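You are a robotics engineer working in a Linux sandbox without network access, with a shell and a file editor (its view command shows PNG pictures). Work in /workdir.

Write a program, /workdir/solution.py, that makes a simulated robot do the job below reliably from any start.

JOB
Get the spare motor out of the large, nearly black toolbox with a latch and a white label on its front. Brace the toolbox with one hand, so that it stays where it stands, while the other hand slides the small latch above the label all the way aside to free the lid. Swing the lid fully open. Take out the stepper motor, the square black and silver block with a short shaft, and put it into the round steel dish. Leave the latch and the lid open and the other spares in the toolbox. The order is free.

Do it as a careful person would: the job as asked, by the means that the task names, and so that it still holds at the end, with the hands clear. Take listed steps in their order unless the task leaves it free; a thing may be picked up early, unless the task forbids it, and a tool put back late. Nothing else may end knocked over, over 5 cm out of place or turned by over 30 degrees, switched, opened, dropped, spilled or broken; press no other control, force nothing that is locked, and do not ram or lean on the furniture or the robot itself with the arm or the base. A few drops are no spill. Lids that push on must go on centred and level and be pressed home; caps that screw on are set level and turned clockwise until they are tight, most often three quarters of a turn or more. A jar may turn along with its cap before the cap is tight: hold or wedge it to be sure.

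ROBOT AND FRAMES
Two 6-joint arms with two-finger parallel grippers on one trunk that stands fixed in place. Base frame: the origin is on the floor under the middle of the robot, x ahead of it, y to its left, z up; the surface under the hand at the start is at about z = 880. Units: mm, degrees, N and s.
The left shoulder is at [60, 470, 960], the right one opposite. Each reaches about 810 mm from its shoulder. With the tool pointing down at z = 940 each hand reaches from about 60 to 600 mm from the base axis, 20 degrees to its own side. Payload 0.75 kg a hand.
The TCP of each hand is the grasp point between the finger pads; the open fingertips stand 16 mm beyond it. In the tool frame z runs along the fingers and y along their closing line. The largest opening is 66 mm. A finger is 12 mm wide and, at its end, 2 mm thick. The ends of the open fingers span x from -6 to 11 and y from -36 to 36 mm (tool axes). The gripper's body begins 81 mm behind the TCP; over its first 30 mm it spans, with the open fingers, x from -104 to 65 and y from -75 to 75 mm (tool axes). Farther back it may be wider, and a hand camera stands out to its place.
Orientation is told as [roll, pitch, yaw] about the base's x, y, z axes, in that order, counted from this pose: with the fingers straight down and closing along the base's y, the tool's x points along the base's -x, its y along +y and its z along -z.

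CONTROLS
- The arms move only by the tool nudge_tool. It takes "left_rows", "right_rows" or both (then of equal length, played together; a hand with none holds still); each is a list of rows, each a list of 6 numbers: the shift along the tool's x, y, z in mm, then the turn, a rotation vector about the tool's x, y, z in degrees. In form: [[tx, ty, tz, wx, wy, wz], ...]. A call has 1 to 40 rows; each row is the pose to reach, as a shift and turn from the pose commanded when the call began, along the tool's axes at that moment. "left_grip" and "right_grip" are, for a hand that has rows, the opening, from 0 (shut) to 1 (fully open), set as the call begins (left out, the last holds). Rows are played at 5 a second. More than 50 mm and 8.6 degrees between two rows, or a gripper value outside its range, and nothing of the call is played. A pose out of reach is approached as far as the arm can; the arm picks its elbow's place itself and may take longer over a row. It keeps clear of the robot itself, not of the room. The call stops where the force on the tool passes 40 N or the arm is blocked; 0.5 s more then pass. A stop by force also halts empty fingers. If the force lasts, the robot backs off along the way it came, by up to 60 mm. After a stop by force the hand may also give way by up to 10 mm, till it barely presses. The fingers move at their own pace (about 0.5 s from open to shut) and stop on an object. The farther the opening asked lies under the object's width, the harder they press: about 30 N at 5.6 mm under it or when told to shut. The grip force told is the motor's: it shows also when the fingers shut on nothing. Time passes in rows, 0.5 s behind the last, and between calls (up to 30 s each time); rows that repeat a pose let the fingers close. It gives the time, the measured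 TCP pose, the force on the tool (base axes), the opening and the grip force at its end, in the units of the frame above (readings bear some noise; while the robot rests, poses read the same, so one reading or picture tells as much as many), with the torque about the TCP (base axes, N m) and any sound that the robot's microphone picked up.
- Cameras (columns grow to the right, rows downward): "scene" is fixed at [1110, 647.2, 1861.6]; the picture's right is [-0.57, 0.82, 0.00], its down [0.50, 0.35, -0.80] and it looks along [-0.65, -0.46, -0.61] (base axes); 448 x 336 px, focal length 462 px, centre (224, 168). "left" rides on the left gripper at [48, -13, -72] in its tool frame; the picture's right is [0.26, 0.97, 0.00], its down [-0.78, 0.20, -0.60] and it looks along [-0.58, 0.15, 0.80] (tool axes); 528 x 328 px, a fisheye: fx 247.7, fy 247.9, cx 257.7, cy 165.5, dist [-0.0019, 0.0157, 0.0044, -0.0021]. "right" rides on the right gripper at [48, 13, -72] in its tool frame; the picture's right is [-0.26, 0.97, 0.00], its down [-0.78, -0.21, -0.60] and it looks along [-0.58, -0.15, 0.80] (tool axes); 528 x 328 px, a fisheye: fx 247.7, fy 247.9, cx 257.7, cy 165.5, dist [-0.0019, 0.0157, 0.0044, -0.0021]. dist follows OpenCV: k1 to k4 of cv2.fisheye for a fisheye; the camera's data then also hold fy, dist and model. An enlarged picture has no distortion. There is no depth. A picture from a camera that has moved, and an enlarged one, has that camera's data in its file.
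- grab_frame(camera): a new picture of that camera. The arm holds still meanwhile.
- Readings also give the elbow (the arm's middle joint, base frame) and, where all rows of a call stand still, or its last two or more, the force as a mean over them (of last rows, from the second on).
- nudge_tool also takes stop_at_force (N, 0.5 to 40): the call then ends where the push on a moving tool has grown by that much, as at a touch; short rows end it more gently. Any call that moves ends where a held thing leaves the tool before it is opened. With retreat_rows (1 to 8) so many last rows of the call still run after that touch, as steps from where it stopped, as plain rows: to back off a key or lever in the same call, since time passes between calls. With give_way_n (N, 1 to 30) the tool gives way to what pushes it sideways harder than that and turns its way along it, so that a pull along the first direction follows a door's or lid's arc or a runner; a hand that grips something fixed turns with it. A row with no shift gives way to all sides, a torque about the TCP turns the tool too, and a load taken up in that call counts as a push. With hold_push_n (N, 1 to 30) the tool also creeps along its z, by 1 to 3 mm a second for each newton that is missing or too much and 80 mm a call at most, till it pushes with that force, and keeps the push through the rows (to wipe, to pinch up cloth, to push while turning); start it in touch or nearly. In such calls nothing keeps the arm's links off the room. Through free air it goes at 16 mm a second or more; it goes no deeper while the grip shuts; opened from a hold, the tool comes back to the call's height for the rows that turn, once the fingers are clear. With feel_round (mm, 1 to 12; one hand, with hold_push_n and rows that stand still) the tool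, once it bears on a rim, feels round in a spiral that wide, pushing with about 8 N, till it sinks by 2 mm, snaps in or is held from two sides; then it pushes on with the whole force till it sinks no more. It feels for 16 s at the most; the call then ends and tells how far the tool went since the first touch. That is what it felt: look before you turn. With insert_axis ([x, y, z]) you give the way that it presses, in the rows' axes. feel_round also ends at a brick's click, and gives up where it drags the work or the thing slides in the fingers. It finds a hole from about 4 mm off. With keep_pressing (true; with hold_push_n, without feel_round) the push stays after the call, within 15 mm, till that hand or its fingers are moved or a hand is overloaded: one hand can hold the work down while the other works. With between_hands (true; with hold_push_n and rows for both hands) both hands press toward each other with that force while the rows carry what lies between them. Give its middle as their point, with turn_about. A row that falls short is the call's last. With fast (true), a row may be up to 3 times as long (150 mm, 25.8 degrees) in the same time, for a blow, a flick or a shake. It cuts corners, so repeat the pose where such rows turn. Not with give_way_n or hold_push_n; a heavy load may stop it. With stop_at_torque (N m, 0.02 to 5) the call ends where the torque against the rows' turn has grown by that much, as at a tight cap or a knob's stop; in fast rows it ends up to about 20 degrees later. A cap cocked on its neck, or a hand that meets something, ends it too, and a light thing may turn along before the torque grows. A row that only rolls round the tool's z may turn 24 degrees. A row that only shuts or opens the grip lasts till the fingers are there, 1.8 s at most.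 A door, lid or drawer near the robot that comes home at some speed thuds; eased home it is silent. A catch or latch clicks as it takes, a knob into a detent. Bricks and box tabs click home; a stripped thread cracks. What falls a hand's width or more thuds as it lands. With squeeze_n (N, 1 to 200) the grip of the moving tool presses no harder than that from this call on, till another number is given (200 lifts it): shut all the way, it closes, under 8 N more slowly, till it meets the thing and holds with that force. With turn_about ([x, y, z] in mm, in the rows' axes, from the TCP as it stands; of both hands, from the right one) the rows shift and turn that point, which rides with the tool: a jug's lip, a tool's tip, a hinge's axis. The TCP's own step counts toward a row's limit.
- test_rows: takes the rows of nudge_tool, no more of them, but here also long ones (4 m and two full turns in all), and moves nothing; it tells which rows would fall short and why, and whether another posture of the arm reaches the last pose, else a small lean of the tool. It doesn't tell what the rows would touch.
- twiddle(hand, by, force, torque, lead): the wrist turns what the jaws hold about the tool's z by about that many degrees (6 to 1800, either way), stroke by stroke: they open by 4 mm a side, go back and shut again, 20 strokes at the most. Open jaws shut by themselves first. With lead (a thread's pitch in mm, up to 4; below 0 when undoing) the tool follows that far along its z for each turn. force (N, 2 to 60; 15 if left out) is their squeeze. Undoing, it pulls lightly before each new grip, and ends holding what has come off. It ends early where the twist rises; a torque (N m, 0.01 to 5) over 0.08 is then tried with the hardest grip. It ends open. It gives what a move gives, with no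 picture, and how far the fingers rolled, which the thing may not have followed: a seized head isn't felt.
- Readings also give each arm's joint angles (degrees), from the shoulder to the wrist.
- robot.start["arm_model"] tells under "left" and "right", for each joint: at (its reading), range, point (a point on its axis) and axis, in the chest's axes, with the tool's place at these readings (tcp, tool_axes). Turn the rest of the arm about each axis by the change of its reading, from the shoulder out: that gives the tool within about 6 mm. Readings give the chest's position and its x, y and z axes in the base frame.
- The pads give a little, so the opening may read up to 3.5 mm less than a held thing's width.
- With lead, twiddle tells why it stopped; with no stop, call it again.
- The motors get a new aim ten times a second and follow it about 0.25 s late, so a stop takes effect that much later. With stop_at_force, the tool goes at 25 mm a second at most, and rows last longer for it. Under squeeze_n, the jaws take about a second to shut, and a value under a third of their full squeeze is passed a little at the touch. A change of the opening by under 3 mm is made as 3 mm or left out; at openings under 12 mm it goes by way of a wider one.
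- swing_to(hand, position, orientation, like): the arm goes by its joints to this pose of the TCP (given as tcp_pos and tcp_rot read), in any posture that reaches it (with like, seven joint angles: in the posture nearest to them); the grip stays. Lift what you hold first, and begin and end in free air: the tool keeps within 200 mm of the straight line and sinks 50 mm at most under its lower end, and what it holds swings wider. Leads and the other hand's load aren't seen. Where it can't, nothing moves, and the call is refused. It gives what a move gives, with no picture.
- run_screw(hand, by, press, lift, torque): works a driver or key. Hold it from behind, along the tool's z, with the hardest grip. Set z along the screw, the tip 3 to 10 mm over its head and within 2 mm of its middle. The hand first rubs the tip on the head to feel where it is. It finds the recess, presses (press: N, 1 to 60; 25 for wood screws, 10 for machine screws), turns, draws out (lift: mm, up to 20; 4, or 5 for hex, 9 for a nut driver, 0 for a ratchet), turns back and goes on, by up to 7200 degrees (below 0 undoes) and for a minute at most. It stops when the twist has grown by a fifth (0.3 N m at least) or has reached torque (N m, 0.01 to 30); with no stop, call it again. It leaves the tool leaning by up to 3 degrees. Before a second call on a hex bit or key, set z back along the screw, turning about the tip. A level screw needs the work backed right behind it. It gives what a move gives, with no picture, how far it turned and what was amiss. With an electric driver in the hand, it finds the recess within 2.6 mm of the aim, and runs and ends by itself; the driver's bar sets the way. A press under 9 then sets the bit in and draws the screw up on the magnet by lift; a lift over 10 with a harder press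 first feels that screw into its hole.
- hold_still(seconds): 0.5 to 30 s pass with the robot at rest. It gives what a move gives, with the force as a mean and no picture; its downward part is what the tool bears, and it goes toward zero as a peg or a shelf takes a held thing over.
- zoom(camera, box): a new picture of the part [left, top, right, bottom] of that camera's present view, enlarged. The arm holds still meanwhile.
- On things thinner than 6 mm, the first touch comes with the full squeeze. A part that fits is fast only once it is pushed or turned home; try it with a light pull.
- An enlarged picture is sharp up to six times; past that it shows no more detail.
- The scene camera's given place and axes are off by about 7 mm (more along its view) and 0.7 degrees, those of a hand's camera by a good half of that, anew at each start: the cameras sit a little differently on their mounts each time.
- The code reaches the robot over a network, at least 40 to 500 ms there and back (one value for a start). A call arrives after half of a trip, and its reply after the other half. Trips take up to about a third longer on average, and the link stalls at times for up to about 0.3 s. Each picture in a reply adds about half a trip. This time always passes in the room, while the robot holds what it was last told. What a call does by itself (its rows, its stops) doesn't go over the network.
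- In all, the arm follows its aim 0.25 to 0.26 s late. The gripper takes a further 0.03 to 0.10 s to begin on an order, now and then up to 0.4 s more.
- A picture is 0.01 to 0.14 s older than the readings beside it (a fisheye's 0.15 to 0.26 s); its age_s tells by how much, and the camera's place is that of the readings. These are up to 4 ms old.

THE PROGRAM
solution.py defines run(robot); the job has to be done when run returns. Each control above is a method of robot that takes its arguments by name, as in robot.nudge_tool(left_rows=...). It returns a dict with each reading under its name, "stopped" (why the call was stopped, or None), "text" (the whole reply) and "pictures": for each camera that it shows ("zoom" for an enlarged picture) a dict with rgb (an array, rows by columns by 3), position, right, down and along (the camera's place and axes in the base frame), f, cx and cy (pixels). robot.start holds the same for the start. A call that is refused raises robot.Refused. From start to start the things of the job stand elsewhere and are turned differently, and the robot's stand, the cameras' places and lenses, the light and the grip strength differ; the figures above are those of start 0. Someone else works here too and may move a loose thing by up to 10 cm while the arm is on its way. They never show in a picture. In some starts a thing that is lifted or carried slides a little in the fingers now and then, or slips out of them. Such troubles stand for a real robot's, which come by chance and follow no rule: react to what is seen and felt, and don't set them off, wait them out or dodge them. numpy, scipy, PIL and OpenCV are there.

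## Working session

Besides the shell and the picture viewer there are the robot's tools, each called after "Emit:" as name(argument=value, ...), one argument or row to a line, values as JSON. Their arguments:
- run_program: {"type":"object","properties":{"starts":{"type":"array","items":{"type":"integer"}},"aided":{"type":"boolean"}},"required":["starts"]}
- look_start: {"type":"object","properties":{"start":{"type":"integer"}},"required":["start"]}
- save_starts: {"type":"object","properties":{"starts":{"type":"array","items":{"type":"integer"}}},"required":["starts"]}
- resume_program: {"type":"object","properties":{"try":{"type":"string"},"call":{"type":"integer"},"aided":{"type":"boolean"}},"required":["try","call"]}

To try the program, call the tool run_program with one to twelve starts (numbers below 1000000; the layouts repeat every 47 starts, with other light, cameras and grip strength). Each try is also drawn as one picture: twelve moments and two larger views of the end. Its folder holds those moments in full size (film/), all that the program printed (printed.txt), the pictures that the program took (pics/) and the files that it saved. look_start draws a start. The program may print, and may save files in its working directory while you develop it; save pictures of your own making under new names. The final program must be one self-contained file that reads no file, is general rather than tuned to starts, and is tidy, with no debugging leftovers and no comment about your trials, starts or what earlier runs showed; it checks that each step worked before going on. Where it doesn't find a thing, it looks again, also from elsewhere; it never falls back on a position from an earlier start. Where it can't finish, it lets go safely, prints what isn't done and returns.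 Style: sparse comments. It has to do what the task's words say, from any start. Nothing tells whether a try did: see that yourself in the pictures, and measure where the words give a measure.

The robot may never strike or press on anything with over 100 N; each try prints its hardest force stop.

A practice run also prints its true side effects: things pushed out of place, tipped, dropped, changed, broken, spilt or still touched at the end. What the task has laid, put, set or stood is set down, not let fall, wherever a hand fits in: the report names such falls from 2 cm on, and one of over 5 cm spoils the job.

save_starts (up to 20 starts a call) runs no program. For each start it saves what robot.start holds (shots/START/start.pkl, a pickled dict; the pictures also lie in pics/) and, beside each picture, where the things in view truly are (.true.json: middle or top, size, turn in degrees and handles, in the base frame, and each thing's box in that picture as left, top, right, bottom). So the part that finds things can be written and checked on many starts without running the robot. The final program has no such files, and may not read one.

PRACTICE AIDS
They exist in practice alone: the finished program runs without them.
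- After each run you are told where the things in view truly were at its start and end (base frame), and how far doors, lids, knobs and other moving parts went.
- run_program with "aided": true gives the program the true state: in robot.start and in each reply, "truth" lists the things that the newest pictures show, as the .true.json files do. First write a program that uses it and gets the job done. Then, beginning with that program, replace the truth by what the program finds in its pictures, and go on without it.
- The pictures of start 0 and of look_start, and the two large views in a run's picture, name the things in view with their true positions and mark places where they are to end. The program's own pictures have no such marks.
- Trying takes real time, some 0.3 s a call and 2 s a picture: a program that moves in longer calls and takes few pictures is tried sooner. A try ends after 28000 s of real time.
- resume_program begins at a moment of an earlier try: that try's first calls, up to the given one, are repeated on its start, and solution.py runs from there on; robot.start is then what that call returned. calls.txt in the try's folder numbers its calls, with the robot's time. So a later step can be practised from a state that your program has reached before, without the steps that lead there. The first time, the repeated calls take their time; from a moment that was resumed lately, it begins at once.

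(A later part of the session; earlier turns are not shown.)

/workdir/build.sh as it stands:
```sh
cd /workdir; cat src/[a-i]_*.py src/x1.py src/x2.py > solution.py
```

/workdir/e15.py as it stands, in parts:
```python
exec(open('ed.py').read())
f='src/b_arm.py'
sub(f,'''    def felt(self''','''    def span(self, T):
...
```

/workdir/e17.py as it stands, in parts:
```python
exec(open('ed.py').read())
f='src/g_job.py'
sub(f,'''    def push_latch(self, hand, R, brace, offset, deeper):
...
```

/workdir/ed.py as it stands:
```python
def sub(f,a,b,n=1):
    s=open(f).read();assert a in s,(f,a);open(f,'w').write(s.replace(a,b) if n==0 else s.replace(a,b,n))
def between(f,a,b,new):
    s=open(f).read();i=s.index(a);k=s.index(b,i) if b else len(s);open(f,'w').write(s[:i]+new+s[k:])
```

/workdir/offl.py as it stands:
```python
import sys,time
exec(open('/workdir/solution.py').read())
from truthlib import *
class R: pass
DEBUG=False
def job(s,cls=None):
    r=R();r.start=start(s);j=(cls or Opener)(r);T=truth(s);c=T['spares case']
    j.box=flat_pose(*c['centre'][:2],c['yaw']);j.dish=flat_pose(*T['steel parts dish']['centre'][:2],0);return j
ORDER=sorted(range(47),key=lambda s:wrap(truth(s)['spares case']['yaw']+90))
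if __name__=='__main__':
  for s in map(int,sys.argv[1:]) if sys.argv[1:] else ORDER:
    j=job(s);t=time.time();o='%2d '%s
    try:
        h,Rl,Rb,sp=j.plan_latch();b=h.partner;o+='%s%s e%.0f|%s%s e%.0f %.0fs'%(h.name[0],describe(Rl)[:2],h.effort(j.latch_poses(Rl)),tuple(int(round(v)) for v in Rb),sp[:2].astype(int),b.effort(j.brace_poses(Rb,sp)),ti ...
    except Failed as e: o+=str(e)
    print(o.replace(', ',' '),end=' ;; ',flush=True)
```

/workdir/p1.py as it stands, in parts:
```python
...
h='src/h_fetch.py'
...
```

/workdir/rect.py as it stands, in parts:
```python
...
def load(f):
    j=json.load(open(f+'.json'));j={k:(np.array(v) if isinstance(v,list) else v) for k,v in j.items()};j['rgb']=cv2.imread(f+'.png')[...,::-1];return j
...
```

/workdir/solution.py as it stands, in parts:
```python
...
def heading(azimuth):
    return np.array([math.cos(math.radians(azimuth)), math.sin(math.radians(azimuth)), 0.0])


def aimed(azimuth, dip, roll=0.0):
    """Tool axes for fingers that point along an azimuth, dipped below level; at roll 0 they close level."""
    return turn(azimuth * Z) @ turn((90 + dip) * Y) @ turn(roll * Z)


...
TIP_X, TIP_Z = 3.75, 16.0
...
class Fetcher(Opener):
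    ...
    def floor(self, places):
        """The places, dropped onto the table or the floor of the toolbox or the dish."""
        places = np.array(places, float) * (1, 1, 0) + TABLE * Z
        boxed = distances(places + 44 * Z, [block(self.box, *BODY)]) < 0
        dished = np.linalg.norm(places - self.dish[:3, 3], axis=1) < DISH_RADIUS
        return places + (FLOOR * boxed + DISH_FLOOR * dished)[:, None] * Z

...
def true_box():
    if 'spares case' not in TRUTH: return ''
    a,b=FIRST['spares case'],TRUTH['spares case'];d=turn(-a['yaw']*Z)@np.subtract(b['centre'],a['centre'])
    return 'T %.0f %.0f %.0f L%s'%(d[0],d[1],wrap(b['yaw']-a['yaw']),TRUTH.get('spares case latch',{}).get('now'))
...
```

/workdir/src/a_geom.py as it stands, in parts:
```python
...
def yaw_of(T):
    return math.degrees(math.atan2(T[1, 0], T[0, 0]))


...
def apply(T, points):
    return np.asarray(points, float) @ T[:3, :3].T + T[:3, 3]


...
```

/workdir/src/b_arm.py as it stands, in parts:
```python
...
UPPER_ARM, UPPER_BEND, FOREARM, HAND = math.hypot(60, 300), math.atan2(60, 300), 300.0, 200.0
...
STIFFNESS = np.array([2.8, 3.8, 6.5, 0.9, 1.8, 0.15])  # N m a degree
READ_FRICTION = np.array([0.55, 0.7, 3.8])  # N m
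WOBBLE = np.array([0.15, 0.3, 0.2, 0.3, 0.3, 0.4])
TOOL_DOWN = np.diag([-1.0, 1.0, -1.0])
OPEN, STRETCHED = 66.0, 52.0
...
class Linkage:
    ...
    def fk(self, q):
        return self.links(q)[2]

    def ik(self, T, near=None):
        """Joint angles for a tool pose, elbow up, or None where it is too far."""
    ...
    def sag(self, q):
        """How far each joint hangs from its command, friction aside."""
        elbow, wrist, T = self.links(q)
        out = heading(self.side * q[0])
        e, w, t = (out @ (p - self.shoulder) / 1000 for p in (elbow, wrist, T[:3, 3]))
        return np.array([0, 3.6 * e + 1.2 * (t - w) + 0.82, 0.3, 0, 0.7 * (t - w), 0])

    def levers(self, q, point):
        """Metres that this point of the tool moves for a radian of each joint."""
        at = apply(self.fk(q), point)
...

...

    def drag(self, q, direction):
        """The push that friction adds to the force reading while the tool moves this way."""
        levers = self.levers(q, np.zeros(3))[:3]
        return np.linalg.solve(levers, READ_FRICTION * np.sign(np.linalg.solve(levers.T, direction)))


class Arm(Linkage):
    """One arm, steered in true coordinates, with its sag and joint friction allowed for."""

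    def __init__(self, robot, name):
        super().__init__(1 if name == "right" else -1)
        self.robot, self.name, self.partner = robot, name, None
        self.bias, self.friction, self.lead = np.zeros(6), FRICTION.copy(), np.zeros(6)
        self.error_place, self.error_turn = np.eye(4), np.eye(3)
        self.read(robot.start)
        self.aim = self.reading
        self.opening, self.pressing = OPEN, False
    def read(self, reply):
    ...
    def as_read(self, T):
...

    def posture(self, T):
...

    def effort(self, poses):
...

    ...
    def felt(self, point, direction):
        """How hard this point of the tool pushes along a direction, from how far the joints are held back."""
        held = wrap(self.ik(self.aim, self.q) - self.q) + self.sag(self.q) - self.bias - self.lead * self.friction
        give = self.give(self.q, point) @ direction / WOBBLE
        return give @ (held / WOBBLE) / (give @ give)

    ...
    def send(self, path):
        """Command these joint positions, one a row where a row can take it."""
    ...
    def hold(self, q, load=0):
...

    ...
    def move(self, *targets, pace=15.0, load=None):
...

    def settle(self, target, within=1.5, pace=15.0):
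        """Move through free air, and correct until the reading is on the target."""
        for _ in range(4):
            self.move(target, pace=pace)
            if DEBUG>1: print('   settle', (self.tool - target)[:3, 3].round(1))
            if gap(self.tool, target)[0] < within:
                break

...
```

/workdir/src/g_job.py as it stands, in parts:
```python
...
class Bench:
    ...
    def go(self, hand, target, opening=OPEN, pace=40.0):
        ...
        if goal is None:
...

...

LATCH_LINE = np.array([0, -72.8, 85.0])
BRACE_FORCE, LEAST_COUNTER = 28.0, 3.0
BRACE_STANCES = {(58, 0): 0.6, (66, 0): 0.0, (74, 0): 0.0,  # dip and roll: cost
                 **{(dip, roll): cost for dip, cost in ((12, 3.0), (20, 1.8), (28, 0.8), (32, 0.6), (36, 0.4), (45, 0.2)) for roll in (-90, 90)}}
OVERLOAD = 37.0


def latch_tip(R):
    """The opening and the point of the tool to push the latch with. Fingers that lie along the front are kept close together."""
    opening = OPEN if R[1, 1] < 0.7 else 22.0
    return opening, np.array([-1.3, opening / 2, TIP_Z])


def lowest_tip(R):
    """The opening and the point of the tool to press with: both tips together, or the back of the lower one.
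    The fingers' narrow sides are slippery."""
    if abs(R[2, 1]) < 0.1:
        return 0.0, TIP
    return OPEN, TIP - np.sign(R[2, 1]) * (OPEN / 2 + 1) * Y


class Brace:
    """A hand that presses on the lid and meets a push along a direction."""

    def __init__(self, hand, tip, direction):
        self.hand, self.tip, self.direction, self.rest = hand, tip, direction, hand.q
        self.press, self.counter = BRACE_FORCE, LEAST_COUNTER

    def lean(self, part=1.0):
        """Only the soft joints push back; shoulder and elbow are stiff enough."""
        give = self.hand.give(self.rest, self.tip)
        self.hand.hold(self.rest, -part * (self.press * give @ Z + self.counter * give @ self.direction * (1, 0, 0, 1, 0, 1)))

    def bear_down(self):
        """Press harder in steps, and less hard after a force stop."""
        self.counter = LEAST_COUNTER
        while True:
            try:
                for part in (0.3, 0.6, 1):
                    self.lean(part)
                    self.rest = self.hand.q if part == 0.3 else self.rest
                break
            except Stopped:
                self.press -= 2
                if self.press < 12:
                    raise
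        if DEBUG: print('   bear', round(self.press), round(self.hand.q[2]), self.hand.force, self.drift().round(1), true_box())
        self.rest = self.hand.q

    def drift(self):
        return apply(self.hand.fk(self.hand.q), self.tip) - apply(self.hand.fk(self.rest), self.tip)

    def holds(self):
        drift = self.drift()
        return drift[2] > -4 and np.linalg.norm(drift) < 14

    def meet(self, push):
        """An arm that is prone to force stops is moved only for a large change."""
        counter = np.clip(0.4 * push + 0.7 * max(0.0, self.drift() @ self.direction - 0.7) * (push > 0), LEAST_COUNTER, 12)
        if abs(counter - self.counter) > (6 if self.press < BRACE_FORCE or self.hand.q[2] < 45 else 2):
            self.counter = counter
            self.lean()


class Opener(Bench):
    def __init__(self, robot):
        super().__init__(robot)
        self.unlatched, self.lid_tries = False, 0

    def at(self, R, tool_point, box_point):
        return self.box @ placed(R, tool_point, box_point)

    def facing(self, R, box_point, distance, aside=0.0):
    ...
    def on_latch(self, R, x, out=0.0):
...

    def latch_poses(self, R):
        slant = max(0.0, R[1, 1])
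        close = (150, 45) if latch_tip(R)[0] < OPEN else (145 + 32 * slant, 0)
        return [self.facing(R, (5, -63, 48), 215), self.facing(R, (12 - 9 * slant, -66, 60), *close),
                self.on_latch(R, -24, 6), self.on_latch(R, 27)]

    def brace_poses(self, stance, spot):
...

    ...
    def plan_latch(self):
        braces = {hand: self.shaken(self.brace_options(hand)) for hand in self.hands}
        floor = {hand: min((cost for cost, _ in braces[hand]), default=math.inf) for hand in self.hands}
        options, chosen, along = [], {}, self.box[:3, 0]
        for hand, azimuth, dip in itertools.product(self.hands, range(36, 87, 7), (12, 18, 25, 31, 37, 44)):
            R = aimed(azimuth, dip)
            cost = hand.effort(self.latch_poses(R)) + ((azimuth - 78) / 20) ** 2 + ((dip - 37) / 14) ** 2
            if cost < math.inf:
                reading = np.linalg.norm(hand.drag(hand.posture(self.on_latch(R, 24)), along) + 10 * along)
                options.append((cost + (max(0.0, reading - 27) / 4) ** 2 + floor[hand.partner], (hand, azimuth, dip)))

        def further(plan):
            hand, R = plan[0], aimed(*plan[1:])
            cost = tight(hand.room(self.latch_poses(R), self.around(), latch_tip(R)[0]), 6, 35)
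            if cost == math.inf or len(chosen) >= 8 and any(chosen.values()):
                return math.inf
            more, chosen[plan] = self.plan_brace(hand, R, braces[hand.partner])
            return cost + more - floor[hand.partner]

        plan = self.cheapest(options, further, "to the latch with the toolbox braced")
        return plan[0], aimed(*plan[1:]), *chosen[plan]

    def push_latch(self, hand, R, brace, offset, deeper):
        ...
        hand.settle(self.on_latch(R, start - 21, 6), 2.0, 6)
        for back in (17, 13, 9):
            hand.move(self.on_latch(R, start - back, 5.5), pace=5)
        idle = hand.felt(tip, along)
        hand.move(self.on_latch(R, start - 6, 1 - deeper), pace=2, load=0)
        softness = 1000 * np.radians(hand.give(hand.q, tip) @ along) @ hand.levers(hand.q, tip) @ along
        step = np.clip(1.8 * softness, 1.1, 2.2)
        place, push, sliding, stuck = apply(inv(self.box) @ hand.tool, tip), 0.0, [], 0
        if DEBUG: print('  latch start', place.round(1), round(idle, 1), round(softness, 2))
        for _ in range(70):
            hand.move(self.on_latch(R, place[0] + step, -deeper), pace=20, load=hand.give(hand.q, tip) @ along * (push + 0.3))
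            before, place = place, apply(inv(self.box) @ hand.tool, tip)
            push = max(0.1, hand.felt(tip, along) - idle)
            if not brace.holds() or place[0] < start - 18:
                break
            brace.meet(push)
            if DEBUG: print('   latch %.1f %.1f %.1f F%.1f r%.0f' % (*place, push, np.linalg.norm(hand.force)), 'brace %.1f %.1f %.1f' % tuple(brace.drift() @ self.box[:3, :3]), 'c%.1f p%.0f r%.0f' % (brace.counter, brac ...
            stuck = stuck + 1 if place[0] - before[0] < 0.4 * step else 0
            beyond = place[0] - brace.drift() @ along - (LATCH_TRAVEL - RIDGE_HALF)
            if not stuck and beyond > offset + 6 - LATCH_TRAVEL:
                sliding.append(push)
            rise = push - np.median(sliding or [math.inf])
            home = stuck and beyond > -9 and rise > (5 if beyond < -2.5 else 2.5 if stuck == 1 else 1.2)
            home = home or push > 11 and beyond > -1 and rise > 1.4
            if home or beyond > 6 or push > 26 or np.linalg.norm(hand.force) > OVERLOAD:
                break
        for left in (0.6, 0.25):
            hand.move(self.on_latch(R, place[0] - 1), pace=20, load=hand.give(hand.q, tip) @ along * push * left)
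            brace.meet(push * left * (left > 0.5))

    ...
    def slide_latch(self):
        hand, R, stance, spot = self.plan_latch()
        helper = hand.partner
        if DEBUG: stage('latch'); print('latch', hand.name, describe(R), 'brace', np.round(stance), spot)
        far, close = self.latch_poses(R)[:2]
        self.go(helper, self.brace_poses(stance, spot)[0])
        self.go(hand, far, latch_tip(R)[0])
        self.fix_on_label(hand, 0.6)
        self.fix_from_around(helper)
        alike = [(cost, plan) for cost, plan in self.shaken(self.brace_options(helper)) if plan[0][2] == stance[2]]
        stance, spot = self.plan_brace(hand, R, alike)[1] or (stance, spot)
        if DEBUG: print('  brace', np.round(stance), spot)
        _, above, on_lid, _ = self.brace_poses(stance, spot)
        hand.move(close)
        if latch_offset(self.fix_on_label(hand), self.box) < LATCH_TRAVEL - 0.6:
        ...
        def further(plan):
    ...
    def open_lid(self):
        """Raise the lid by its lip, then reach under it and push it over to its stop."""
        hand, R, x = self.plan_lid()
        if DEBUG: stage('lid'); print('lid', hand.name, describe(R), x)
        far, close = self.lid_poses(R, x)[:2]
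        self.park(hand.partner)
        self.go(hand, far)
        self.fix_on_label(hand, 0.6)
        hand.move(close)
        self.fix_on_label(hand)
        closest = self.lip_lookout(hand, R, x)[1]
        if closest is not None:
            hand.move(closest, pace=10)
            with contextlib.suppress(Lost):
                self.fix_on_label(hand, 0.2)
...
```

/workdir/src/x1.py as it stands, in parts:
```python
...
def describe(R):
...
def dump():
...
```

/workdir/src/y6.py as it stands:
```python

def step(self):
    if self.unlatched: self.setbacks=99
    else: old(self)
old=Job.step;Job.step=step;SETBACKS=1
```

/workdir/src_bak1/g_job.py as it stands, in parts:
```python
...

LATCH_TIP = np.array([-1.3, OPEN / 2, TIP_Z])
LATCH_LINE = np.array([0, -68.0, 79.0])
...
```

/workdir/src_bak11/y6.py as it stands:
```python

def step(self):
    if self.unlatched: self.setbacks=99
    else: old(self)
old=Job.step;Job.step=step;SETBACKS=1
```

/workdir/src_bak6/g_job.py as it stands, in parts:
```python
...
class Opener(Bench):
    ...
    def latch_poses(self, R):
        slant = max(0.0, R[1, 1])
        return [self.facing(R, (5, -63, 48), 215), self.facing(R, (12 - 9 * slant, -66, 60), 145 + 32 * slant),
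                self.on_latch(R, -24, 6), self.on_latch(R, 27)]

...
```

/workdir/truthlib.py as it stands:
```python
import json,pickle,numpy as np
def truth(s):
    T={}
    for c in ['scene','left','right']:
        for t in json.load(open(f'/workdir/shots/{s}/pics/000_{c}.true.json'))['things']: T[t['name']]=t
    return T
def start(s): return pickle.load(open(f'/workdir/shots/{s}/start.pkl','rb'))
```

```bash
cd /workdir && cat > offp.py <<'EOF'
exec(open('offl.py').read().split("if __name__")[0])
import pickle,os
P={}
for s in ORDER:
    j=job(s)
    try: h,R,st,sp=j.plan_latch();P[s]=(h.name,R,st,sp)
    except Failed: pass
pickle.dump(P,open('plans.pkl','wb'))
EOF
time python3 offp.py; cat > offq.py <<'EOF'
exec(open('offl.py').read().split("if __name__")[0])
import pickle
P=pickle.load(open('plans.pkl','rb'))
for s,(n,R,st,sp) in P.items():
    j=job(s);h=getattr(j,n);tip=latch_tip(R)[1];al=j.box[:3,0]
    q0=h.posture(j.on_latch(R,-4));d=[np.linalg.norm(h.drag(h.posture(j.on_latch(R,x)),al)+14*al) for x in(-4,26)]
    o='%2d y%4d %s %s r%2.0f,%2.0f e%3.0f de%4.1f br%3.0f'%(s,yaw_of(j.box),n[0],describe(R)[:2],*d,q0[2],h.posture(j.on_latch(R,26))[2]-q0[2],h.partner.posture(j.brace_poses(st,sp)[2])[2])
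    for free in([1,0,0,1,1,0],[1,1,0,1,1,0]):
        q=q0.copy();free=np.array(free)
        for x in np.linspace(-4,26,16):
            miss=apply(j.box,LATCH_LINE+x*X)-apply(h.fk(q),tip)
            q=q+free*np.degrees(np.linalg.lstsq(h.levers(q,tip).T*free,miss/1000)[0])
        o+=' | %s'%(np.subtract(describe(j.box[:3,:3].T@h.fk(q)[:3,:3]),describe(R)),)
    print(o)
EOF
python3 offq.py
```

```text
Traceback (most recent call last):
  File "/workdir/offp.py", line 5, in <module>
    j=job(s)
  File "<string>", line 7, in job
TypeError: 'numpy.ndarray' object is not callable

real	0m8.154s
user	0m8.230s
sys	0m0.074s
Traceback (most recent call last):
  File "/workdir/offq.py", line 3, in <module>
    P=pickle.load(open('plans.pkl','rb'))
                  ~~~~^^^^^^^^^^^^^^^^^^
FileNotFoundError: [Errno 2] No such file or directory: 'plans.pkl'
```

```bash
cd /workdir && sed -i 's/h,R,st,sp=j.plan_latch();P\[s\]=(h.name,R,st,sp)/h,Rl,st,sp=j.plan_latch();P[s]=(h.name,Rl,st,sp)/' offp.py && sed -i 's/^def job(s,cls=None):/def job(s,cls=None,R=R):/' offl.py && time python3 offp.py && python3 offq.py
```

```text
21 y 172 l (78, 37) r31,30 e 86 de 7.9 br 53 | [-9 -1 -5] | [-9  1 -4]
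39 y 180 l (71, 37) r29,29 e 95 de 7.1 br 74 | [-9 -1 -4] | [-9  1 -3]
41 y-172 l (78, 37) r27,26 e118 de 5.1 br 61 | [-9 -1 -4] | [-8  1 -2]
20 y-167 l (78, 31) r25,24 e112 de 3.5 br 84 | [-8  0 -2] | [-7  1  0]
27 y-156 l (71, 37) r24,23 e114 de 3.2 br 76 | [-7  0 -3] | [-6  1 -1]
42 y-154 l (71, 31) r23,23 e111 de 2.3 br 78 | [-6  0 -1] | [-6  0  0]
40 y-146 l (57, 31) r23,23 e117 de 1.0 br 83 | [-3  0  0] | [-3 -1 -1]
17 y-145 l (64, 31) r22,22 e105 de 1.5 br 73 | [-4  0  0] | [-4  0 -1]
24 y-136 l (85, 44) r27,28 e 77 de-4.2 br118 | [-10  -2 -15] | [-4 -2 -1]
19 y-134 l (85, 25) r27,28 e102 de-4.8 br100 | [-9  0  3] | [-7  0  4]
 7 y-131 l (85, 25) r26,27 e113 de-4.3 br 84 | [-9  1  5] | [-6 -1  7]
34 y-121 l (78, 44) r27,28 e 80 de-4.7 br 89 | [-13  -5 -30] | [-4 -3 -1]
15 y-114 l (78, 31) r29,31 e 92 de-7.3 br113 | [-10  -1  -4] | [-8 -2  0]
22 y-105 l (71, 31) r30,32 e 88 de-7.8 br 96 | [-11  -1  -6] | [-9 -2  0]
10 y-103 r (85, 37) r30,30 e 94 de 7.6 br 63 | [-10  -1  -5] | [-9  1 -4]
 5 y -99 r (85, 37) r31,30 e 82 de 8.3 br 65 | [-10  -1  -6] | [-9  1 -4]
30 y -95 r (78, 37) r29,29 e112 de 6.7 br 79 | [-10  -1  -5] | [-10   1  -4]
 8 y -92 r (78, 37) r32,30 e 82 de 8.5 br 87 | [-10  -1  -5] | [-9  1 -4]
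 9 y -91 r (85, 31) r29,28 e101 de 6.8 br 75 | [-9 -1 -4] | [-8  1 -2]
23 y -91 r (78, 37) r29,29 e101 de 7.0 br 80 | [-9 -1 -5] | [-9  1 -3]
12 y -87 r (85, 31) r31,30 e 99 de 7.6 br 91 | [-9 -1 -4] | [-9  1 -3]
36 y -81 r (78, 37) r27,27 e126 de 5.4 br 76 | [-9 -1 -4] | [-9  1 -2]
 0 y -74 r (78, 37) r26,26 e112 de 5.0 br 86 | [-9 -1 -4] | [-8  1 -2]
 4 y -72 r (78, 37) r27,27 e118 de 5.4 br 88 | [-9 -1 -4] | [-8  1 -2]
28 y -71 r (78, 37) r25,25 e131 de 4.0 br 73 | [-9 -1 -4] | [-8  1 -1]
16 y -70 r (78, 37) r26,26 e139 de 4.1 br 72 | [-9 -1 -4] | [-8  1 -1]
35 y -69 r (78, 31) r27,27 e107 de 5.6 br 84 | [-8  0 -3] | [-8  1 -1]
14 y -68 r (78, 37) r25,24 e115 de 3.5 br 74 | [-9 -1 -4] | [-7  1 -1]
11 y -65 r (71, 37) r24,23 e135 de 3.1 br 69 | [-8  0 -3] | [-7  0 -1]
13 y -65 r (71, 37) r24,23 e128 de 3.2 br 68 | [-8  0 -3] | [-7  0 -1]
46 y -64 r (71, 37) r23,23 e102 de 2.1 br 59 | [-6 -1 -4] | [-5  0 -1]
44 y -62 r (71, 44) r23,22 e105 de 1.8 br 60 | [-7 -1 -6] | [-5  0 -2]
18 y -58 r (64, 37) r22,22 e105 de 1.4 br 61 | [-4  0 -1] | [-4  0 -1]
29 y -58 r (71, 37) r23,23 e126 de 2.7 br 80 | [-7  0 -3] | [-6  0 -1]
33 y -52 r (57, 31) r23,23 e128 de 0.6 br 53 | [-2  0  0] | [-3 -1 -2]
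37 y -52 r (71, 37) r23,22 e118 de 2.3 br 82 | [-7  0 -3] | [-6  0 -1]
 6 y -44 r (85, 44) r24,24 e118 de-2.6 br 52 | [ -9  -3 -18] | [-5 -1 -1]
26 y -43 r (85, 44) r24,25 e105 de-2.9 br 52 | [ -9  -3 -18] | [-5 -2 -1]
 3 y -42 r (85, 44) r25,26 e 98 de-3.4 br 48 | [-10  -3 -16] | [-5 -2 -1]
31 y -34 r (85, 44) r25,26 e111 de-4.1 br 54 | [-10  -2 -11] | [-7 -2 -2]
32 y -28 r (85, 37) r26,27 e117 de-5.0 br 50 | [-10  -1  -4] | [-8 -1  0]
 1 y   0 r (71, 31) r31,32 e 97 de-8.2 br 44 | [-10  -1  -3] | [-9 -2  0]
45 y   5 r (78, 37) r29,30 e101 de-7.3 br 62 | [-10  -1  -5] | [-9 -2 -1]
25 y  10 r (78, 37) r31,32 e 93 de-8.6 br 54 | [-10  -1  -5] | [-9 -2 -2]
 2 y  19 r (71, 37) r32,34 e 86 de-9.6 br 51 | [-10  -1  -6] | [-9 -2 -2]
38 y  29 r (36, 25) r37,41 e 69 de-13.0 br 42 | [-17  -1 -15] | [-13  -3   0]
real	3m21.844s
user	3m20.862s
sys	0m0.089s
```

```bash
cd /workdir && for r in 048_start509 046_start485; do sed -n '/latch start/,/== latched/p' runs/$r/out.txt | grep '^   latch' | awk '{printf "%s/%s/%s %s %s L%s; ",$2,$3,$4,$5,$6,substr($NF,2)}'; echo; echo; done;  for r in 049_start485 049_start502; do sed -n '/latch start/,/== latched/p' runs/$r/out.txt | grep '^   latch' | awk '{printf "%s/%s/%s %s %s L%s; ",$2,$3,$4,$5,$6,substr($NF,2)}'; echo; echo; done
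```

```text
-11.0/-76.5/84.1 F3.2 r12 L0.0; -9.9/-76.6/83.8 F5.6 r19 L0.0; -7.2/-76.5/81.4 F6.8 r17 L0.0; -3.1/-76.3/83.1 F7.2 r21 L0.0; -2.7/-76.6/84.0 F9.8 r23 L0.0; -2.2/-76.5/83.8 F12.3 r25 L0.1; -0.7/-76.9/83.7 F14.5 r29 L0.1; 1.0/-77.1/84.4 F16.7 r27 L0.2; 3.3/-77.1/83.1 F18.5 r29 L2.3; 7.0/-77.0/82.3 F19.2 r30 L5.3; 13.6/-76.8/82.1 F18.3 r31 L11.8; 20.1/-76.4/82.3 F17.7 r32 L18.0; 26.2/-76.7/82.2 F17.1 r30 L24.1; 29.4/-76.7/84.5 F18.0 r33 L26.0; 36.8/-76.3/83.3 F16.6 r31 L26.0; 

-2.9/-76.4/82.0 F0.1 r22 L0.0; -1.1/-76.2/80.5 F0.1 r28 L0.0; -0.5/-75.6/79.3 F0.4 r28 L0.0; 0.1/-75.3/80.7 F0.7 r27 L0.1; 0.4/-75.1/81.2 F1.3 r29 L0.1; 0.6/-74.6/80.5 F2.1 r26 L0.1; 0.6/-74.6/79.7 F3.0 r27 L0.2; 0.9/-74.6/80.8 F3.7 r19 L0.2; 1.6/-74.4/82.2 F4.4 r18 L0.6; 4.0/-74.4/80.8 F4.4 r36 L2.9; 6.0/-74.3/80.3 F4.4 r35 L5.0; 6.9/-74.7/81.5 F4.8 r25 L5.9; 8.4/-74.4/80.9 F5.0 r33 L7.3; 10.8/-74.5/81.0 F4.9 r30 L10.1; 11.9/-74.4/81.1 F5.3 r33 L10.6; 12.1/-74.4/80.6 F6.0 r33 L10.9; 14.3/-74.3/80.6 F5.9 r33 L12.9; 14.5/-74.3/80.8 F6.6 r32 L13.1; 15.3/-74.3/80.9 F7.1 r34 L14.2; 16.8/-74.3/81.2 F7.3 r32 L15.5; 18.8/-74.4/81.4 F7.3 r33 L17.3; 21.2/-74.3/82.3 F7.0 r33 L19.7; 24.4/-74.2/82.2 F6.4 r28 L22.9; 26.1/-74.2/81.0 F6.4 r35 L24.5; 27.7/-74.1/82.8 F6.4 r34 L26.0; 28.1/-74.1/79.7 F7.1 r37 L26.0; 29.3/-73.3/81.4 F7.7 r26 L26.0; 29.5/-73.4/83.5 F8.5 r28 L26.0; 30.6/-72.8/81.4 F9.3 r33 L26.0; 32.8/-72.5/83.9 F9.9 r25 L26.0; 

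-2.3/-76.3/83.6 F0.1 r12 L0.0; -1.8/-75.5/83.3 F0.3 r23 L0.0; -1.4/-75.2/83.4 F0.6 r20 L0.0; -1.3/-75.1/83.4 F1.0 r22 L0.0; -0.9/-74.7/83.3 F1.4 r16 L0.1; -0.7/-74.4/83.5 F2.0 r18 L0.1; -0.6/-74.3/83.6 F2.7 r21 L0.1; -0.6/-74.2/83.6 F3.3 r27 L0.1; -0.4/-74.2/83.5 F4.0 r20 L0.1; -0.2/-74.2/83.5 F4.6 r25 L0.2; 0.1/-74.4/83.4 F5.1 r31 L0.2; 2.2/-74.0/83.3 F5.2 r19 L2.0; 4.1/-73.9/83.4 F5.2 r13 L3.8; 4.8/-73.9/83.3 F5.7 r24 L4.5; 6.4/-73.9/83.6 F5.7 r19 L5.9; 7.8/-74.1/83.1 F5.9 r6 L6.9; 7.9/-74.1/83.1 F6.6 r19 L7.0; 10.3/-74.0/84.4 F6.6 r4 L9.2; 13.0/-74.0/85.3 F6.2 r18 L12.0; 14.7/-73.8/85.5 F6.2 r32 L13.4; 18.1/-74.2/84.4 F5.6 r18 L16.6; 18.7/-73.8/80.5 F6.2 r26 L17.0; 21.2/-74.0/84.9 F5.9 r4 L19.3; 22.7/-73.8/81.6 F6.2 r30 L20.8; 24.6/-74.0/81.8 F6.2 r14 L22.6; 28.0/-73.9/84.7 F5.4 r4 L25.7; 28.6/-73.7/84.8 F5.9 r24 L26.0; 28.8/-73.5/81.7 F6.6 r26 L26.0; 29.5/-73.1/83.5 F7.2 r11 L26.0; 

-5.1/-74.5/85.6 F0.1 r8 L0.0; -2.6/-74.2/85.9 F0.1 r9 L0.0; -2.5/-73.9/85.9 F1.5 r17 L0.0; -2.3/-73.7/85.9 F2.9 r11 L0.0; -2.3/-73.6/86.0 F4.2 r12 L0.0; -2.0/-73.3/85.9 F5.2 r12 L0.1; -1.5/-72.8/86.0 F6.3 r12 L0.1; -1.0/-72.3/86.0 F7.4 r10 L0.1; -0.7/-72.2/85.9 F8.7 r10 L0.2; 1.3/-71.7/86.0 F9.5 r10 L1.8; 1.7/-71.4/86.2 F11.4 r16 L1.9; 2.3/-71.3/86.2 F12.6 r19 L2.4; 5.2/-71.3/86.3 F12.7 r15 L5.2; 6.0/-71.3/86.2 F14.3 r17 L5.7; 7.8/-71.3/86.4 F15.2 r18 L7.6; 10.2/-71.4/86.2 F15.8 r17 L9.7; 12.1/-71.3/86.4 F16.6 r21 L11.8; 15.4/-71.4/86.4 F16.3 r21 L14.8; 17.7/-71.6/86.4 F16.3 r23 L17.1; 22.6/-71.3/86.4 F15.4 r22 L21.8; 25.3/-71.5/86.4 F15.8 r17 L24.3; 27.1/-71.2/86.4 F17.0 r21 L26.0; 27.5/-70.7/86.3 F19.0 r24 L26.0; 
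```

```bash
cd /workdir && python3 - <<'EOF'
exec(open('ed.py').read())
f='src/b_arm.py'
sub(f,"READ_FRICTION = np.array([0.55, 0.7, 3.8])  # N m\n","")
between(f,"\n    def drag(self","\n\nclass Arm","")
sub(f,"""        give = self.give(self.q, point) @ direction / WOBBLE
""","""        give = self.give(self.q, point) @ direction / WOBBLE * (self.lead != 0)
""")
sub(f,"""    def settle(self, target""",'''    def swivel(self, point, target, load):
        """Move a point of the tool a little way by waist and wrist alone.
        Shoulder and elbow are left to their friction, which in motion makes up most of the force reading."""
        light = np.array([1, 0, 0, 1, 1, 0])
        kept = self.ik(self.aim, self.q) - self.lead * self.friction
        levers = 1000 * np.radians(self.levers(self.q, point)) * light[:, None]
        step = levers @ np.linalg.solve(levers.T @ levers + 0.1 * np.eye(3), apply(self.as_read(target), point) - apply(self.reading, point))
        self.lead = light * np.clip(self.lead + step / 0.06, -1, 1)
        self.send([np.where(light, self.q + step - self.sag(self.q) + self.lead * self.friction + self.bias + load, kept)])

    def settle(self, target''')
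f='src/g_job.py'
sub(f,"OVERLOAD = 37.0","HIGH_READING, OVERLOAD = 29.0, 37.0")
between(f,"def latch_tip(R):","def lowest_tip","")
sub(f,"LATCH_LINE = np.array([0, -72.8, 85.0])\n","LATCH_LINE, LATCH_TIP = np.array([0, -72.8, 85.0]), np.array([-1.3, OPEN / 2, TIP_Z])\n")
sub(f,"latch_tip(R)[1]","LATCH_TIP",0)
sub(f,"""        close = (150, 45) if latch_tip(R)[0] < OPEN else (145 + 32 * slant, 0)
""","")
sub(f,"(12 - 9 * slant, -66, 60), *close)","(12 - 9 * slant, -66, 60), 145 + 32 * slant)")
sub(f,"self.go(hand, far, latch_tip(R)[0])","self.go(hand, far)")
sub(f,"latch_tip(R)[0]","OPEN",0)
between(f,"        options, chosen, along = [], {}","        def further(plan):\n            hand, R = plan[0], aimed","""        options, chosen = [], {}
        for hand, azimuth, dip in itertools.product(self.hands, range(43, 87, 7), (12, 18, 25, 31, 37, 44)):
            cost = hand.effort(self.latch_poses(aimed(azimuth, dip))) + ((azimuth - 78) / 20) ** 2 + ((dip - 37) / 14) ** 2
            options.append((cost + floor[hand.partner], (hand, azimuth, dip)))

""")
between(f,"class Brace:","class Opener",'''class Brace:
    """A hand that presses on the lid and meets a push along a direction."""

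    def __init__(self, hand, tip, direction):
        self.hand, self.tip, self.direction = hand, tip, direction
        self.rest, self.origin, self.press, self.counter = hand.q, None, BRACE_FORCE, LEAST_COUNTER

    def lean(self, part=1.0):
        """Only the soft joints push back; shoulder and elbow are stiff enough."""
        give = self.hand.give(self.rest, self.tip)
        self.hand.hold(self.rest, -part * (self.press * give @ Z + self.counter * give @ self.direction * (1, 0, 0, 1, 0, 1)))

    def trim(self):
        """Take the push along the arm out of the command."""
        out = heading(self.hand.side * self.rest[0])
        self.rest = self.rest + 0.8 * self.hand.give(self.rest, -HAND * Z) @ out * (self.hand.force @ out)

    def bear_down(self):
        """Press harder in steps, and less hard after a force stop."""
        self.counter = LEAST_COUNTER
        while True:
            try:
                self.lean(0.3)
                self.rest = self.hand.q
                for part in (0.5, 0.8, 1):
                    self.lean(part)
                    if DEBUG: print('    lean', self.hand.force)
                    self.trim()
                break
            except Stopped:
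                self.press -= 2
                if self.press < 12:
                    raise
        self.origin = apply(self.hand.reading, self.tip)
        if DEBUG: print('   bear', round(self.press), round(self.hand.q[2]), self.hand.force, true_box())

    def drift(self):
        return apply(self.hand.reading, self.tip) - self.origin

    def holds(self):
        drift = self.drift()
        return drift[2] > -4 and np.linalg.norm(drift) < 14

    def meet(self, push):
        counter = np.clip(0.4 * push + 0.7 * max(0.0, self.drift() @ self.direction - 0.7) * (push > 0), LEAST_COUNTER, 12)
        if abs(counter - self.counter) > 2:
            self.counter = counter
            self.lean()


''')
sub(f,"""        if DEBUG: print('  latch start', place.round(1), round(idle, 1), round(softness, 2))
        for _ in range(70):
            hand.move(self.on_latch(R, place[0] + step, -deeper), pace=20, load=hand.give(hand.q, tip) @ along * (push + 0.3))
""","""        if DEBUG: print('  latch start', place.round(1), round(idle, 1), round(softness, 2))

        def push_to(x, out, force):
            target, load = self.on_latch(R, x, out), hand.give(hand.q, tip) @ along * force
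            if np.linalg.norm(hand.force) > HIGH_READING or not hand.lead[1:3].any():
                hand.swivel(tip, target, load)
            else:
                hand.move(target, pace=20, load=load)

        for _ in range(70):
            push_to(place[0] + step, -deeper, push + 0.3)
""")
sub(f,"""            hand.move(self.on_latch(R, place[0] - 1), pace=20, load=hand.give(hand.q, tip) @ along * push * left)
""","""            push_to(place[0] - 1, 0, push * left)
""")
sub(f,"""            if home or beyond > 6 or push > 26 or np.linalg.norm(hand.force) > OVERLOAD:""","""            if home or beyond > 6 or push > 26 or np.linalg.norm(hand.force) > OVERLOAD and not hand.lead[1:3].any():""")
sub(f,"F%.1f r%.0f' % (*place, push, np.linalg.norm(hand.force))","F%.1f r%.0f%s' % (*place, push, np.linalg.norm(hand.force), '' if hand.lead[1:3].any() else 'S')")
EOF
sh build.sh; cp plans.pkl plans0.pkl; sed -n '/def push_latch/,/def work_latch/p' solution.py; python3 offl.py 38 2 1 43 25 15 22
```

```text
    def push_latch(self, hand, R, brace, offset, deeper):
        """Push the thumb ridge in short steps, harder as needed, until the latch is at its end; the bracing hand pushes back."""
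        along, start, tip = self.box[:3, 0], offset - RIDGE_HALF, LATCH_TIP
        hand.move(self.on_latch(R, start - 23, 16))
        hand.settle(self.on_latch(R, start - 21, 6), 2.0, 6)
        for back in (17, 13, 9):
            hand.move(self.on_latch(R, start - back, 5.5), pace=5)
        idle = hand.felt(tip, along)
        hand.move(self.on_latch(R, start - 6, 1 - deeper), pace=2, load=0)
        softness = 1000 * np.radians(hand.give(hand.q, tip) @ along) @ hand.levers(hand.q, tip) @ along
        step = np.clip(1.8 * softness, 1.1, 2.2)
        place, push, sliding, stuck = apply(inv(self.box) @ hand.tool, tip), 0.0, [], 0
        if DEBUG: print('  latch start', place.round(1), round(idle, 1), round(softness, 2))

        def push_to(x, out, force):
            target, load = self.on_latch(R, x, out), hand.give(hand.q, tip) @ along * force
            if np.linalg.norm(hand.force) > HIGH_READING or not hand.lead[1:3].any():
                hand.swivel(tip, target, load)
            else:
                hand.move(target, pace=20, load=load)

        for _ in range(70):
            push_to(place[0] + step, -deeper, push + 0.3)
            before, place = place, apply(inv(self.box) @ hand.tool, tip)
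            push = max(0.1, hand.felt(tip, along) - idle)
            if not brace.holds() or place[0] < start - 18:
                break
            brace.meet(push)
            if DEBUG: print('   latch %.1f %.1f %.1f F%.1f r%.0f%s' % (*place, push, np.linalg.norm(hand.force), '' if hand.lead[1:3].any() else 'S'), 'brace %.1f %.1f %.1f' % tuple(brace.drift() @ self.box[:3, :3]), 'c%.1f p%.0f r%.0f' % (brace.counter, brace.press, np.linalg.norm(brace.hand.force)), true_box())
            stuck = stuck + 1 if place[0] - before[0] < 0.4 * step else 0
            beyond = place[0] - brace.drift() @ along - (LATCH_TRAVEL - RIDGE_HALF)
            if not stuck and beyond > offset + 6 - LATCH_TRAVEL:
                sliding.append(push)
            rise = push - np.median(sliding or [math.inf])
            home = stuck and beyond > -9 and rise > (5 if beyond < -2.5 else 2.5 if stuck == 1 else 1.2)
            home = home or push > 11 and beyond > -1 and rise > 1.4
            if home or beyond > 6 or push > 26 or np.linalg.norm(hand.force) > OVERLOAD and not hand.lead[1:3].any():
                break
        for left in (0.6, 0.25):
            push_to(place[0] - 1, 0, push * left)
            brace.meet(push * left * (left > 0.5))

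    def work_latch(self, hand, R, brace):
38 r(43 18) e2|(-72 36 -90)[  0 -22] e0 2s ;;  2 r(78 37) e0|(-70 36 90)[ 50 -32] e0 5s ;;  1 r(71 31) e0|(-58 32 90)[-72 -32] e1 3s ;; 43 found no way to the latch with the toolbox braced ;; 25 r(78 37) e0|(-54 36 -90)[-50 -32] e0 4s ;; 15 l(78 31) e0|(182 45 90)[ 50 -32] e0 7s ;; 22 l(78 31) e0|(184 45 90)[ 50 -32] e0 7s ;; 
```

```bash
cd /workdir && cat src/y6.py >> solution.py; cat > lt.py <<'EOF'
import sys,glob,re
full='-v' in sys.argv
for f in sorted(sum([glob.glob('runs/%s*/out.txt'%a) for a in sys.argv[1:] if a!='-v'],[])):
    s=open(f).read();print('#',f[5:-8],re.search(r'^latch .*',s,re.M)[0] if re.search(r'^latch .*',s,re.M) else '')
    o=''
    for l in s.split('== lid')[0].splitlines():
        w=l.split()
        if l.startswith('   latch'):
            if full: o+='%s/%s/%s %s %s %s %s %s; '%(w[1],w[2][1:],w[3],w[4],w[5],w[10],w[12],w[-1])
            last=l;rs.append(int(re.sub(r'\D','',w[5])));n+=1;sw+='S' in w[5];Fs.append(float(w[4][1:]));br.append(int(w[12][1:]))
        elif 'latch start' in l: rs=[];n=sw=0;Fs=[];br=[];o+='\n  ' if full else ''
        elif l.startswith('  offset'):
            if o or 'rs' in dir() and rs: o+=' {n%d S%d F%.0f r%d b%d}'%(n,sw,max(Fs or [0]),max(rs or [0]),max(br or [0])) if 'rs' in dir() and rs else '';rs=[]
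            o+=' ['+' '.join(w[1:])+']'
        elif l.startswith('REPLY'): o+=' STOP-'+w[1]
        elif l.startswith('Setback'): o+=' <'+l[9:45]+'>'
        elif l.startswith('   bear'): o+=' bear(%s)'%' '.join(l.split('T')[0].split()[1:])
        elif l.startswith('    lean') and full: o+=' '+''.join(l.split('lean')[1:]).strip()
    print('  ',o)
EOF
```

```text
(no output)
```

Emit:
run_program(
  starts=[508,613,485,189],
  aided=true,
)

```text
start 508: the program ran to its end; ended at 305 s after 261 calls; force stops 6, the hardest at 40 N; side effects: none; picture: runs/053_start508/film.png
truly, at the start (base frame, mm): spares case middle [561.0, 20.0, 924.0], turned 30.0 degrees; spares case latch middle [597.0, -41.0, 965.0], slid to 0.0 (shut 0.0, open 26.0); spares case lid middle [560.0, 22.0, 977.0], turned to -0.0 degrees (shut 0.0, open 96.0); steel parts dish middle [298.0, 104.0, 901.0], turned -8.0 degrees; glass wash jar middle [540.0, 470.0, 925.0], turned -90.0 degrees; frame corner middle [506.0, 300.0, 889.0], turned -90.0 degrees; wire brush middle [540.0, 690.0, 900.0], turned -87.0 degrees; empty spool middle [655.0, 535.0, 903.0], turned -82.0 degrees
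truly, at the end (base frame, mm): spares case middle [563.0, 23.0, 924.0], turned 33.0 degrees; spares case latch middle [615.0, -28.0, 965.0], slid to 14.9 (shut 0.0, open 26.0); spares case lid middle [562.0, 25.0, 977.0], turned to -0.0 degrees (shut 0.0, open 96.0); steel parts dish middle [298.0, 104.0, 901.0], turned -8.0 degrees; glass wash jar middle [540.0, 470.0, 925.0], turned -90.0 degrees; frame corner middle [506.0, 300.0, 889.0], turned -90.0 degrees; wire brush middle [540.0, 690.0, 900.0], turned -87.0 degrees; empty spool middle [655.0, 535.0, 903.0], turned -82.0 degrees
truly, parts that move: spares case latch slides from 0 (shut) to 26 (open) mm: 0 at the start, 0 to 14.9 on the way, 14.9 at the end; spares case lid turns from 0 (shut) to 96 (open) degrees: -0 at the start, -0 to -0 on the way, -0 at the end; frame corner screw turns from 0 (shut) to 1440 (open) degrees: 0 at the start, 0 to 0 on the way, 0 at the end; printer menu dial turns from 0 (shut) to 240 (open) degrees: 0 at the start, 0 to 0 on the way, 0 at the end; printer door turns from 0 (shut) to 100 (open) degrees: 57.1 at the start, 57.1 to 57.1 on the way, 57.1 at the end; filament dryer dial turns from 0 (shut) to 180 (open) degrees: 0 at the start, 0 to 0 on the way, 0 at the end
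Setback: the latch is not all the way aside|Setback: found no way to the latch with the toolbox braced|Not done: the latch is not aside; the lid is not fully open; the motor is not in the dish

start 613: the program ran to its end; ended at 106 s after 89 calls; force stops 0; side effects: none; picture: runs/053_start613/film.png
truly, at the start (base frame, mm): spares case middle [439.0, -57.0, 924.0], turned 19.0 degrees; spares case latch middle [462.0, -124.0, 965.0], slid to 0.0 (shut 0.0, open 26.0); spares case lid middle [438.0, -55.0, 977.0], turned to -0.0 degrees (shut 0.0, open 96.0); steel parts dish middle [288.0, 200.0, 901.0], turned -92.0 degrees; frame corner middle [440.0, 300.0, 889.0], turned -90.0 degrees; glass wash jar middle [540.0, 470.0, 925.0], turned -90.0 degrees; wire brush middle [540.0, 690.0, 900.0], turned -87.0 degrees; empty spool middle [655.0, 535.0, 903.0], turned -82.0 degrees
truly, at the end (base frame, mm): spares case middle [444.0, -56.0, 924.0], turned 21.0 degrees; spares case latch middle [494.0, -112.0, 965.0], slid to 26.0 (shut 0.0, open 26.0); spares case lid middle [443.0, -53.0, 977.0], turned to -0.0 degrees (shut 0.0, open 96.0); steel parts dish middle [288.0, 200.0, 901.0], turned -92.0 degrees; frame corner middle [440.0, 300.0, 889.0], turned -90.0 degrees; glass wash jar middle [540.0, 470.0, 925.0], turned -90.0 degrees; wire brush middle [540.0, 690.0, 900.0], turned -87.0 degrees; empty spool middle [655.0, 535.0, 903.0], turned -82.0 degrees
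truly, parts that move: spares case latch slides from 0 (shut) to 26 (open) mm: 0 at the start, 0 to 26 on the way, 26 at the end; spares case lid turns from 0 (shut) to 96 (open) degrees: -0 at the start, -0 to -0 on the way, -0 at the end; frame corner screw turns from 0 (shut) to 1440 (open) degrees: -0 at the start, -0 to -0 on the way, -0 at the end; printer door turns from 0 (shut) to 100 (open) degrees: 57.1 at the start, 57.1 to 57.1 on the way, 57.1 at the end; printer menu dial turns from 0 (shut) to 240 (open) degrees: 0 at the start, 0 to 0 on the way, 0 at the end; left belt tension knob turns from 0 (shut) to 180 (open) degrees: 180 at the start, 180 to 180 on the way, 180 at the end; side camera turns from -40 (shut) to 40 (open) degrees: -0 at the start, -0 to -0 on the way, -0 at the end
Not done: the lid is not fully open; the motor is not in the dish

start 485: the program ran to its end; ended at 84 s after 69 calls; force stops 0; side effects: none; picture: runs/053_start485/film.png
truly, at the start (base frame, mm): spares case middle [384.0, -85.0, 924.0], turned -114.0 degrees; spares case latch middle [320.0, -56.0, 965.0], slid to 0.0 (shut 0.0, open 26.0); spares case lid middle [387.0, -86.0, 977.0], turned to -0.0 degrees (shut 0.0, open 96.0); steel parts dish middle [373.0, 180.0, 901.0], turned -114.0 degrees; glass wash jar middle [540.0, 420.0, 925.0], turned -90.0 degrees; wire brush middle [540.0, 640.0, 900.0], turned -87.0 degrees; frame corner middle [551.0, 304.0, 889.0], turned -90.0 degrees; empty spool middle [655.0, 485.0, 903.0], turned -82.0 degrees
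truly, at the end (base frame, mm): spares case middle [386.0, -89.0, 924.0], turned -113.0 degrees; spares case latch middle [311.0, -85.0, 965.0], slid to 26.0 (shut 0.0, open 26.0); spares case lid middle [389.0, -90.0, 977.0], turned to -0.0 degrees (shut 0.0, open 96.0); steel parts dish middle [373.0, 180.0, 901.0], turned -114.0 degrees; glass wash jar middle [540.0, 420.0, 925.0], turned -90.0 degrees; frame corner screw middle [520.0, 326.0, 902.0], turned to -0.0 degrees (shut 0.0, open 1440.0); wire brush middle [540.0, 640.0, 900.0], turned -87.0 degrees; frame corner middle [551.0, 304.0, 889.0], turned -90.0 degrees; empty spool middle [655.0, 485.0, 903.0], turned -82.0 degrees
truly, parts that move: spares case latch slides from 0 (shut) to 26 (open) mm: 0 at the start, 0 to 26 on the way, 26 at the end; spares case lid turns from 0 (shut) to 96 (open) degrees: -0 at the start, -0 to -0 on the way, -0 at the end; frame corner screw turns from 0 (shut) to 1440 (open) degrees: -0 at the start, -0 to -0 on the way, -0 at the end
Not done: the lid is not fully open; the motor is not in the dish

start 189: the program ran to its end; ended at 170 s after 148 calls; force stops 1, the hardest at 40 N; side effects: none; picture: runs/053_start189/film.png
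truly, at the start (base frame, mm): spares case middle [512.0, -112.0, 924.0], turned 0.0 degrees; spares case latch middle [512.0, -183.0, 965.0], slid to 0.0 (shut 0.0, open 26.0); spares case lid middle [512.0, -110.0, 977.0], turned to -0.0 degrees (shut 0.0, open 96.0); steel parts dish middle [473.0, 213.0, 901.0], turned -2.0 degrees; glass wash jar middle [540.0, 470.0, 925.0], turned -90.0 degrees; wire brush middle [540.0, 690.0, 900.0], turned -87.0 degrees; frame corner middle [607.0, 300.0, 889.0], turned -90.0 degrees; empty spool middle [655.0, 535.0, 903.0], turned -82.0 degrees
truly, at the end (base frame, mm): spares case middle [521.0, -101.0, 924.0], turned 9.0 degrees; spares case latch middle [558.0, -166.0, 965.0], slid to 26.0 (shut 0.0, open 26.0); spares case lid middle [521.0, -98.0, 977.0], turned to -0.0 degrees (shut 0.0, open 96.0); steel parts dish middle [473.0, 213.0, 901.0], turned -2.0 degrees; glass wash jar middle [540.0, 470.0, 925.0], turned -90.0 degrees; wire brush middle [540.0, 690.0, 900.0], turned -87.0 degrees; frame corner middle [607.0, 300.0, 889.0], turned -90.0 degrees; empty spool middle [655.0, 535.0, 903.0], turned -82.0 degrees
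truly, parts that move: spares case latch slides from 0 (shut) to 26 (open) mm: 0 at the start, 0 to 26 on the way, 26 at the end; spares case lid turns from 0 (shut) to 96 (open) degrees: -0 at the start, -0 to -0 on the way, -0 at the end; frame corner screw turns from 0 (shut) to 1440 (open) degrees: 0 at the start, 0 to 0 on the way, 0 at the end; printer door turns from 0 (shut) to 100 (open) degrees: 57.1 at the start, 57.1 to 57.1 on the way, 57.1 at the end; printer menu dial turns from 0 (shut) to 240 (open) degrees: 0 at the start, 0 to 0 on the way, 0 at the end; printer start key slides from 0 (shut) to 2 (open) mm: -0 at the start, -0 to -0 on the way, -0 at the end; side camera turns from -40 (shut) to 40 (open) degrees: -0 at the start, -0 to -0 on the way, -0 at the end
Not done: the lid is not fully open; the motor is not in the dish
```

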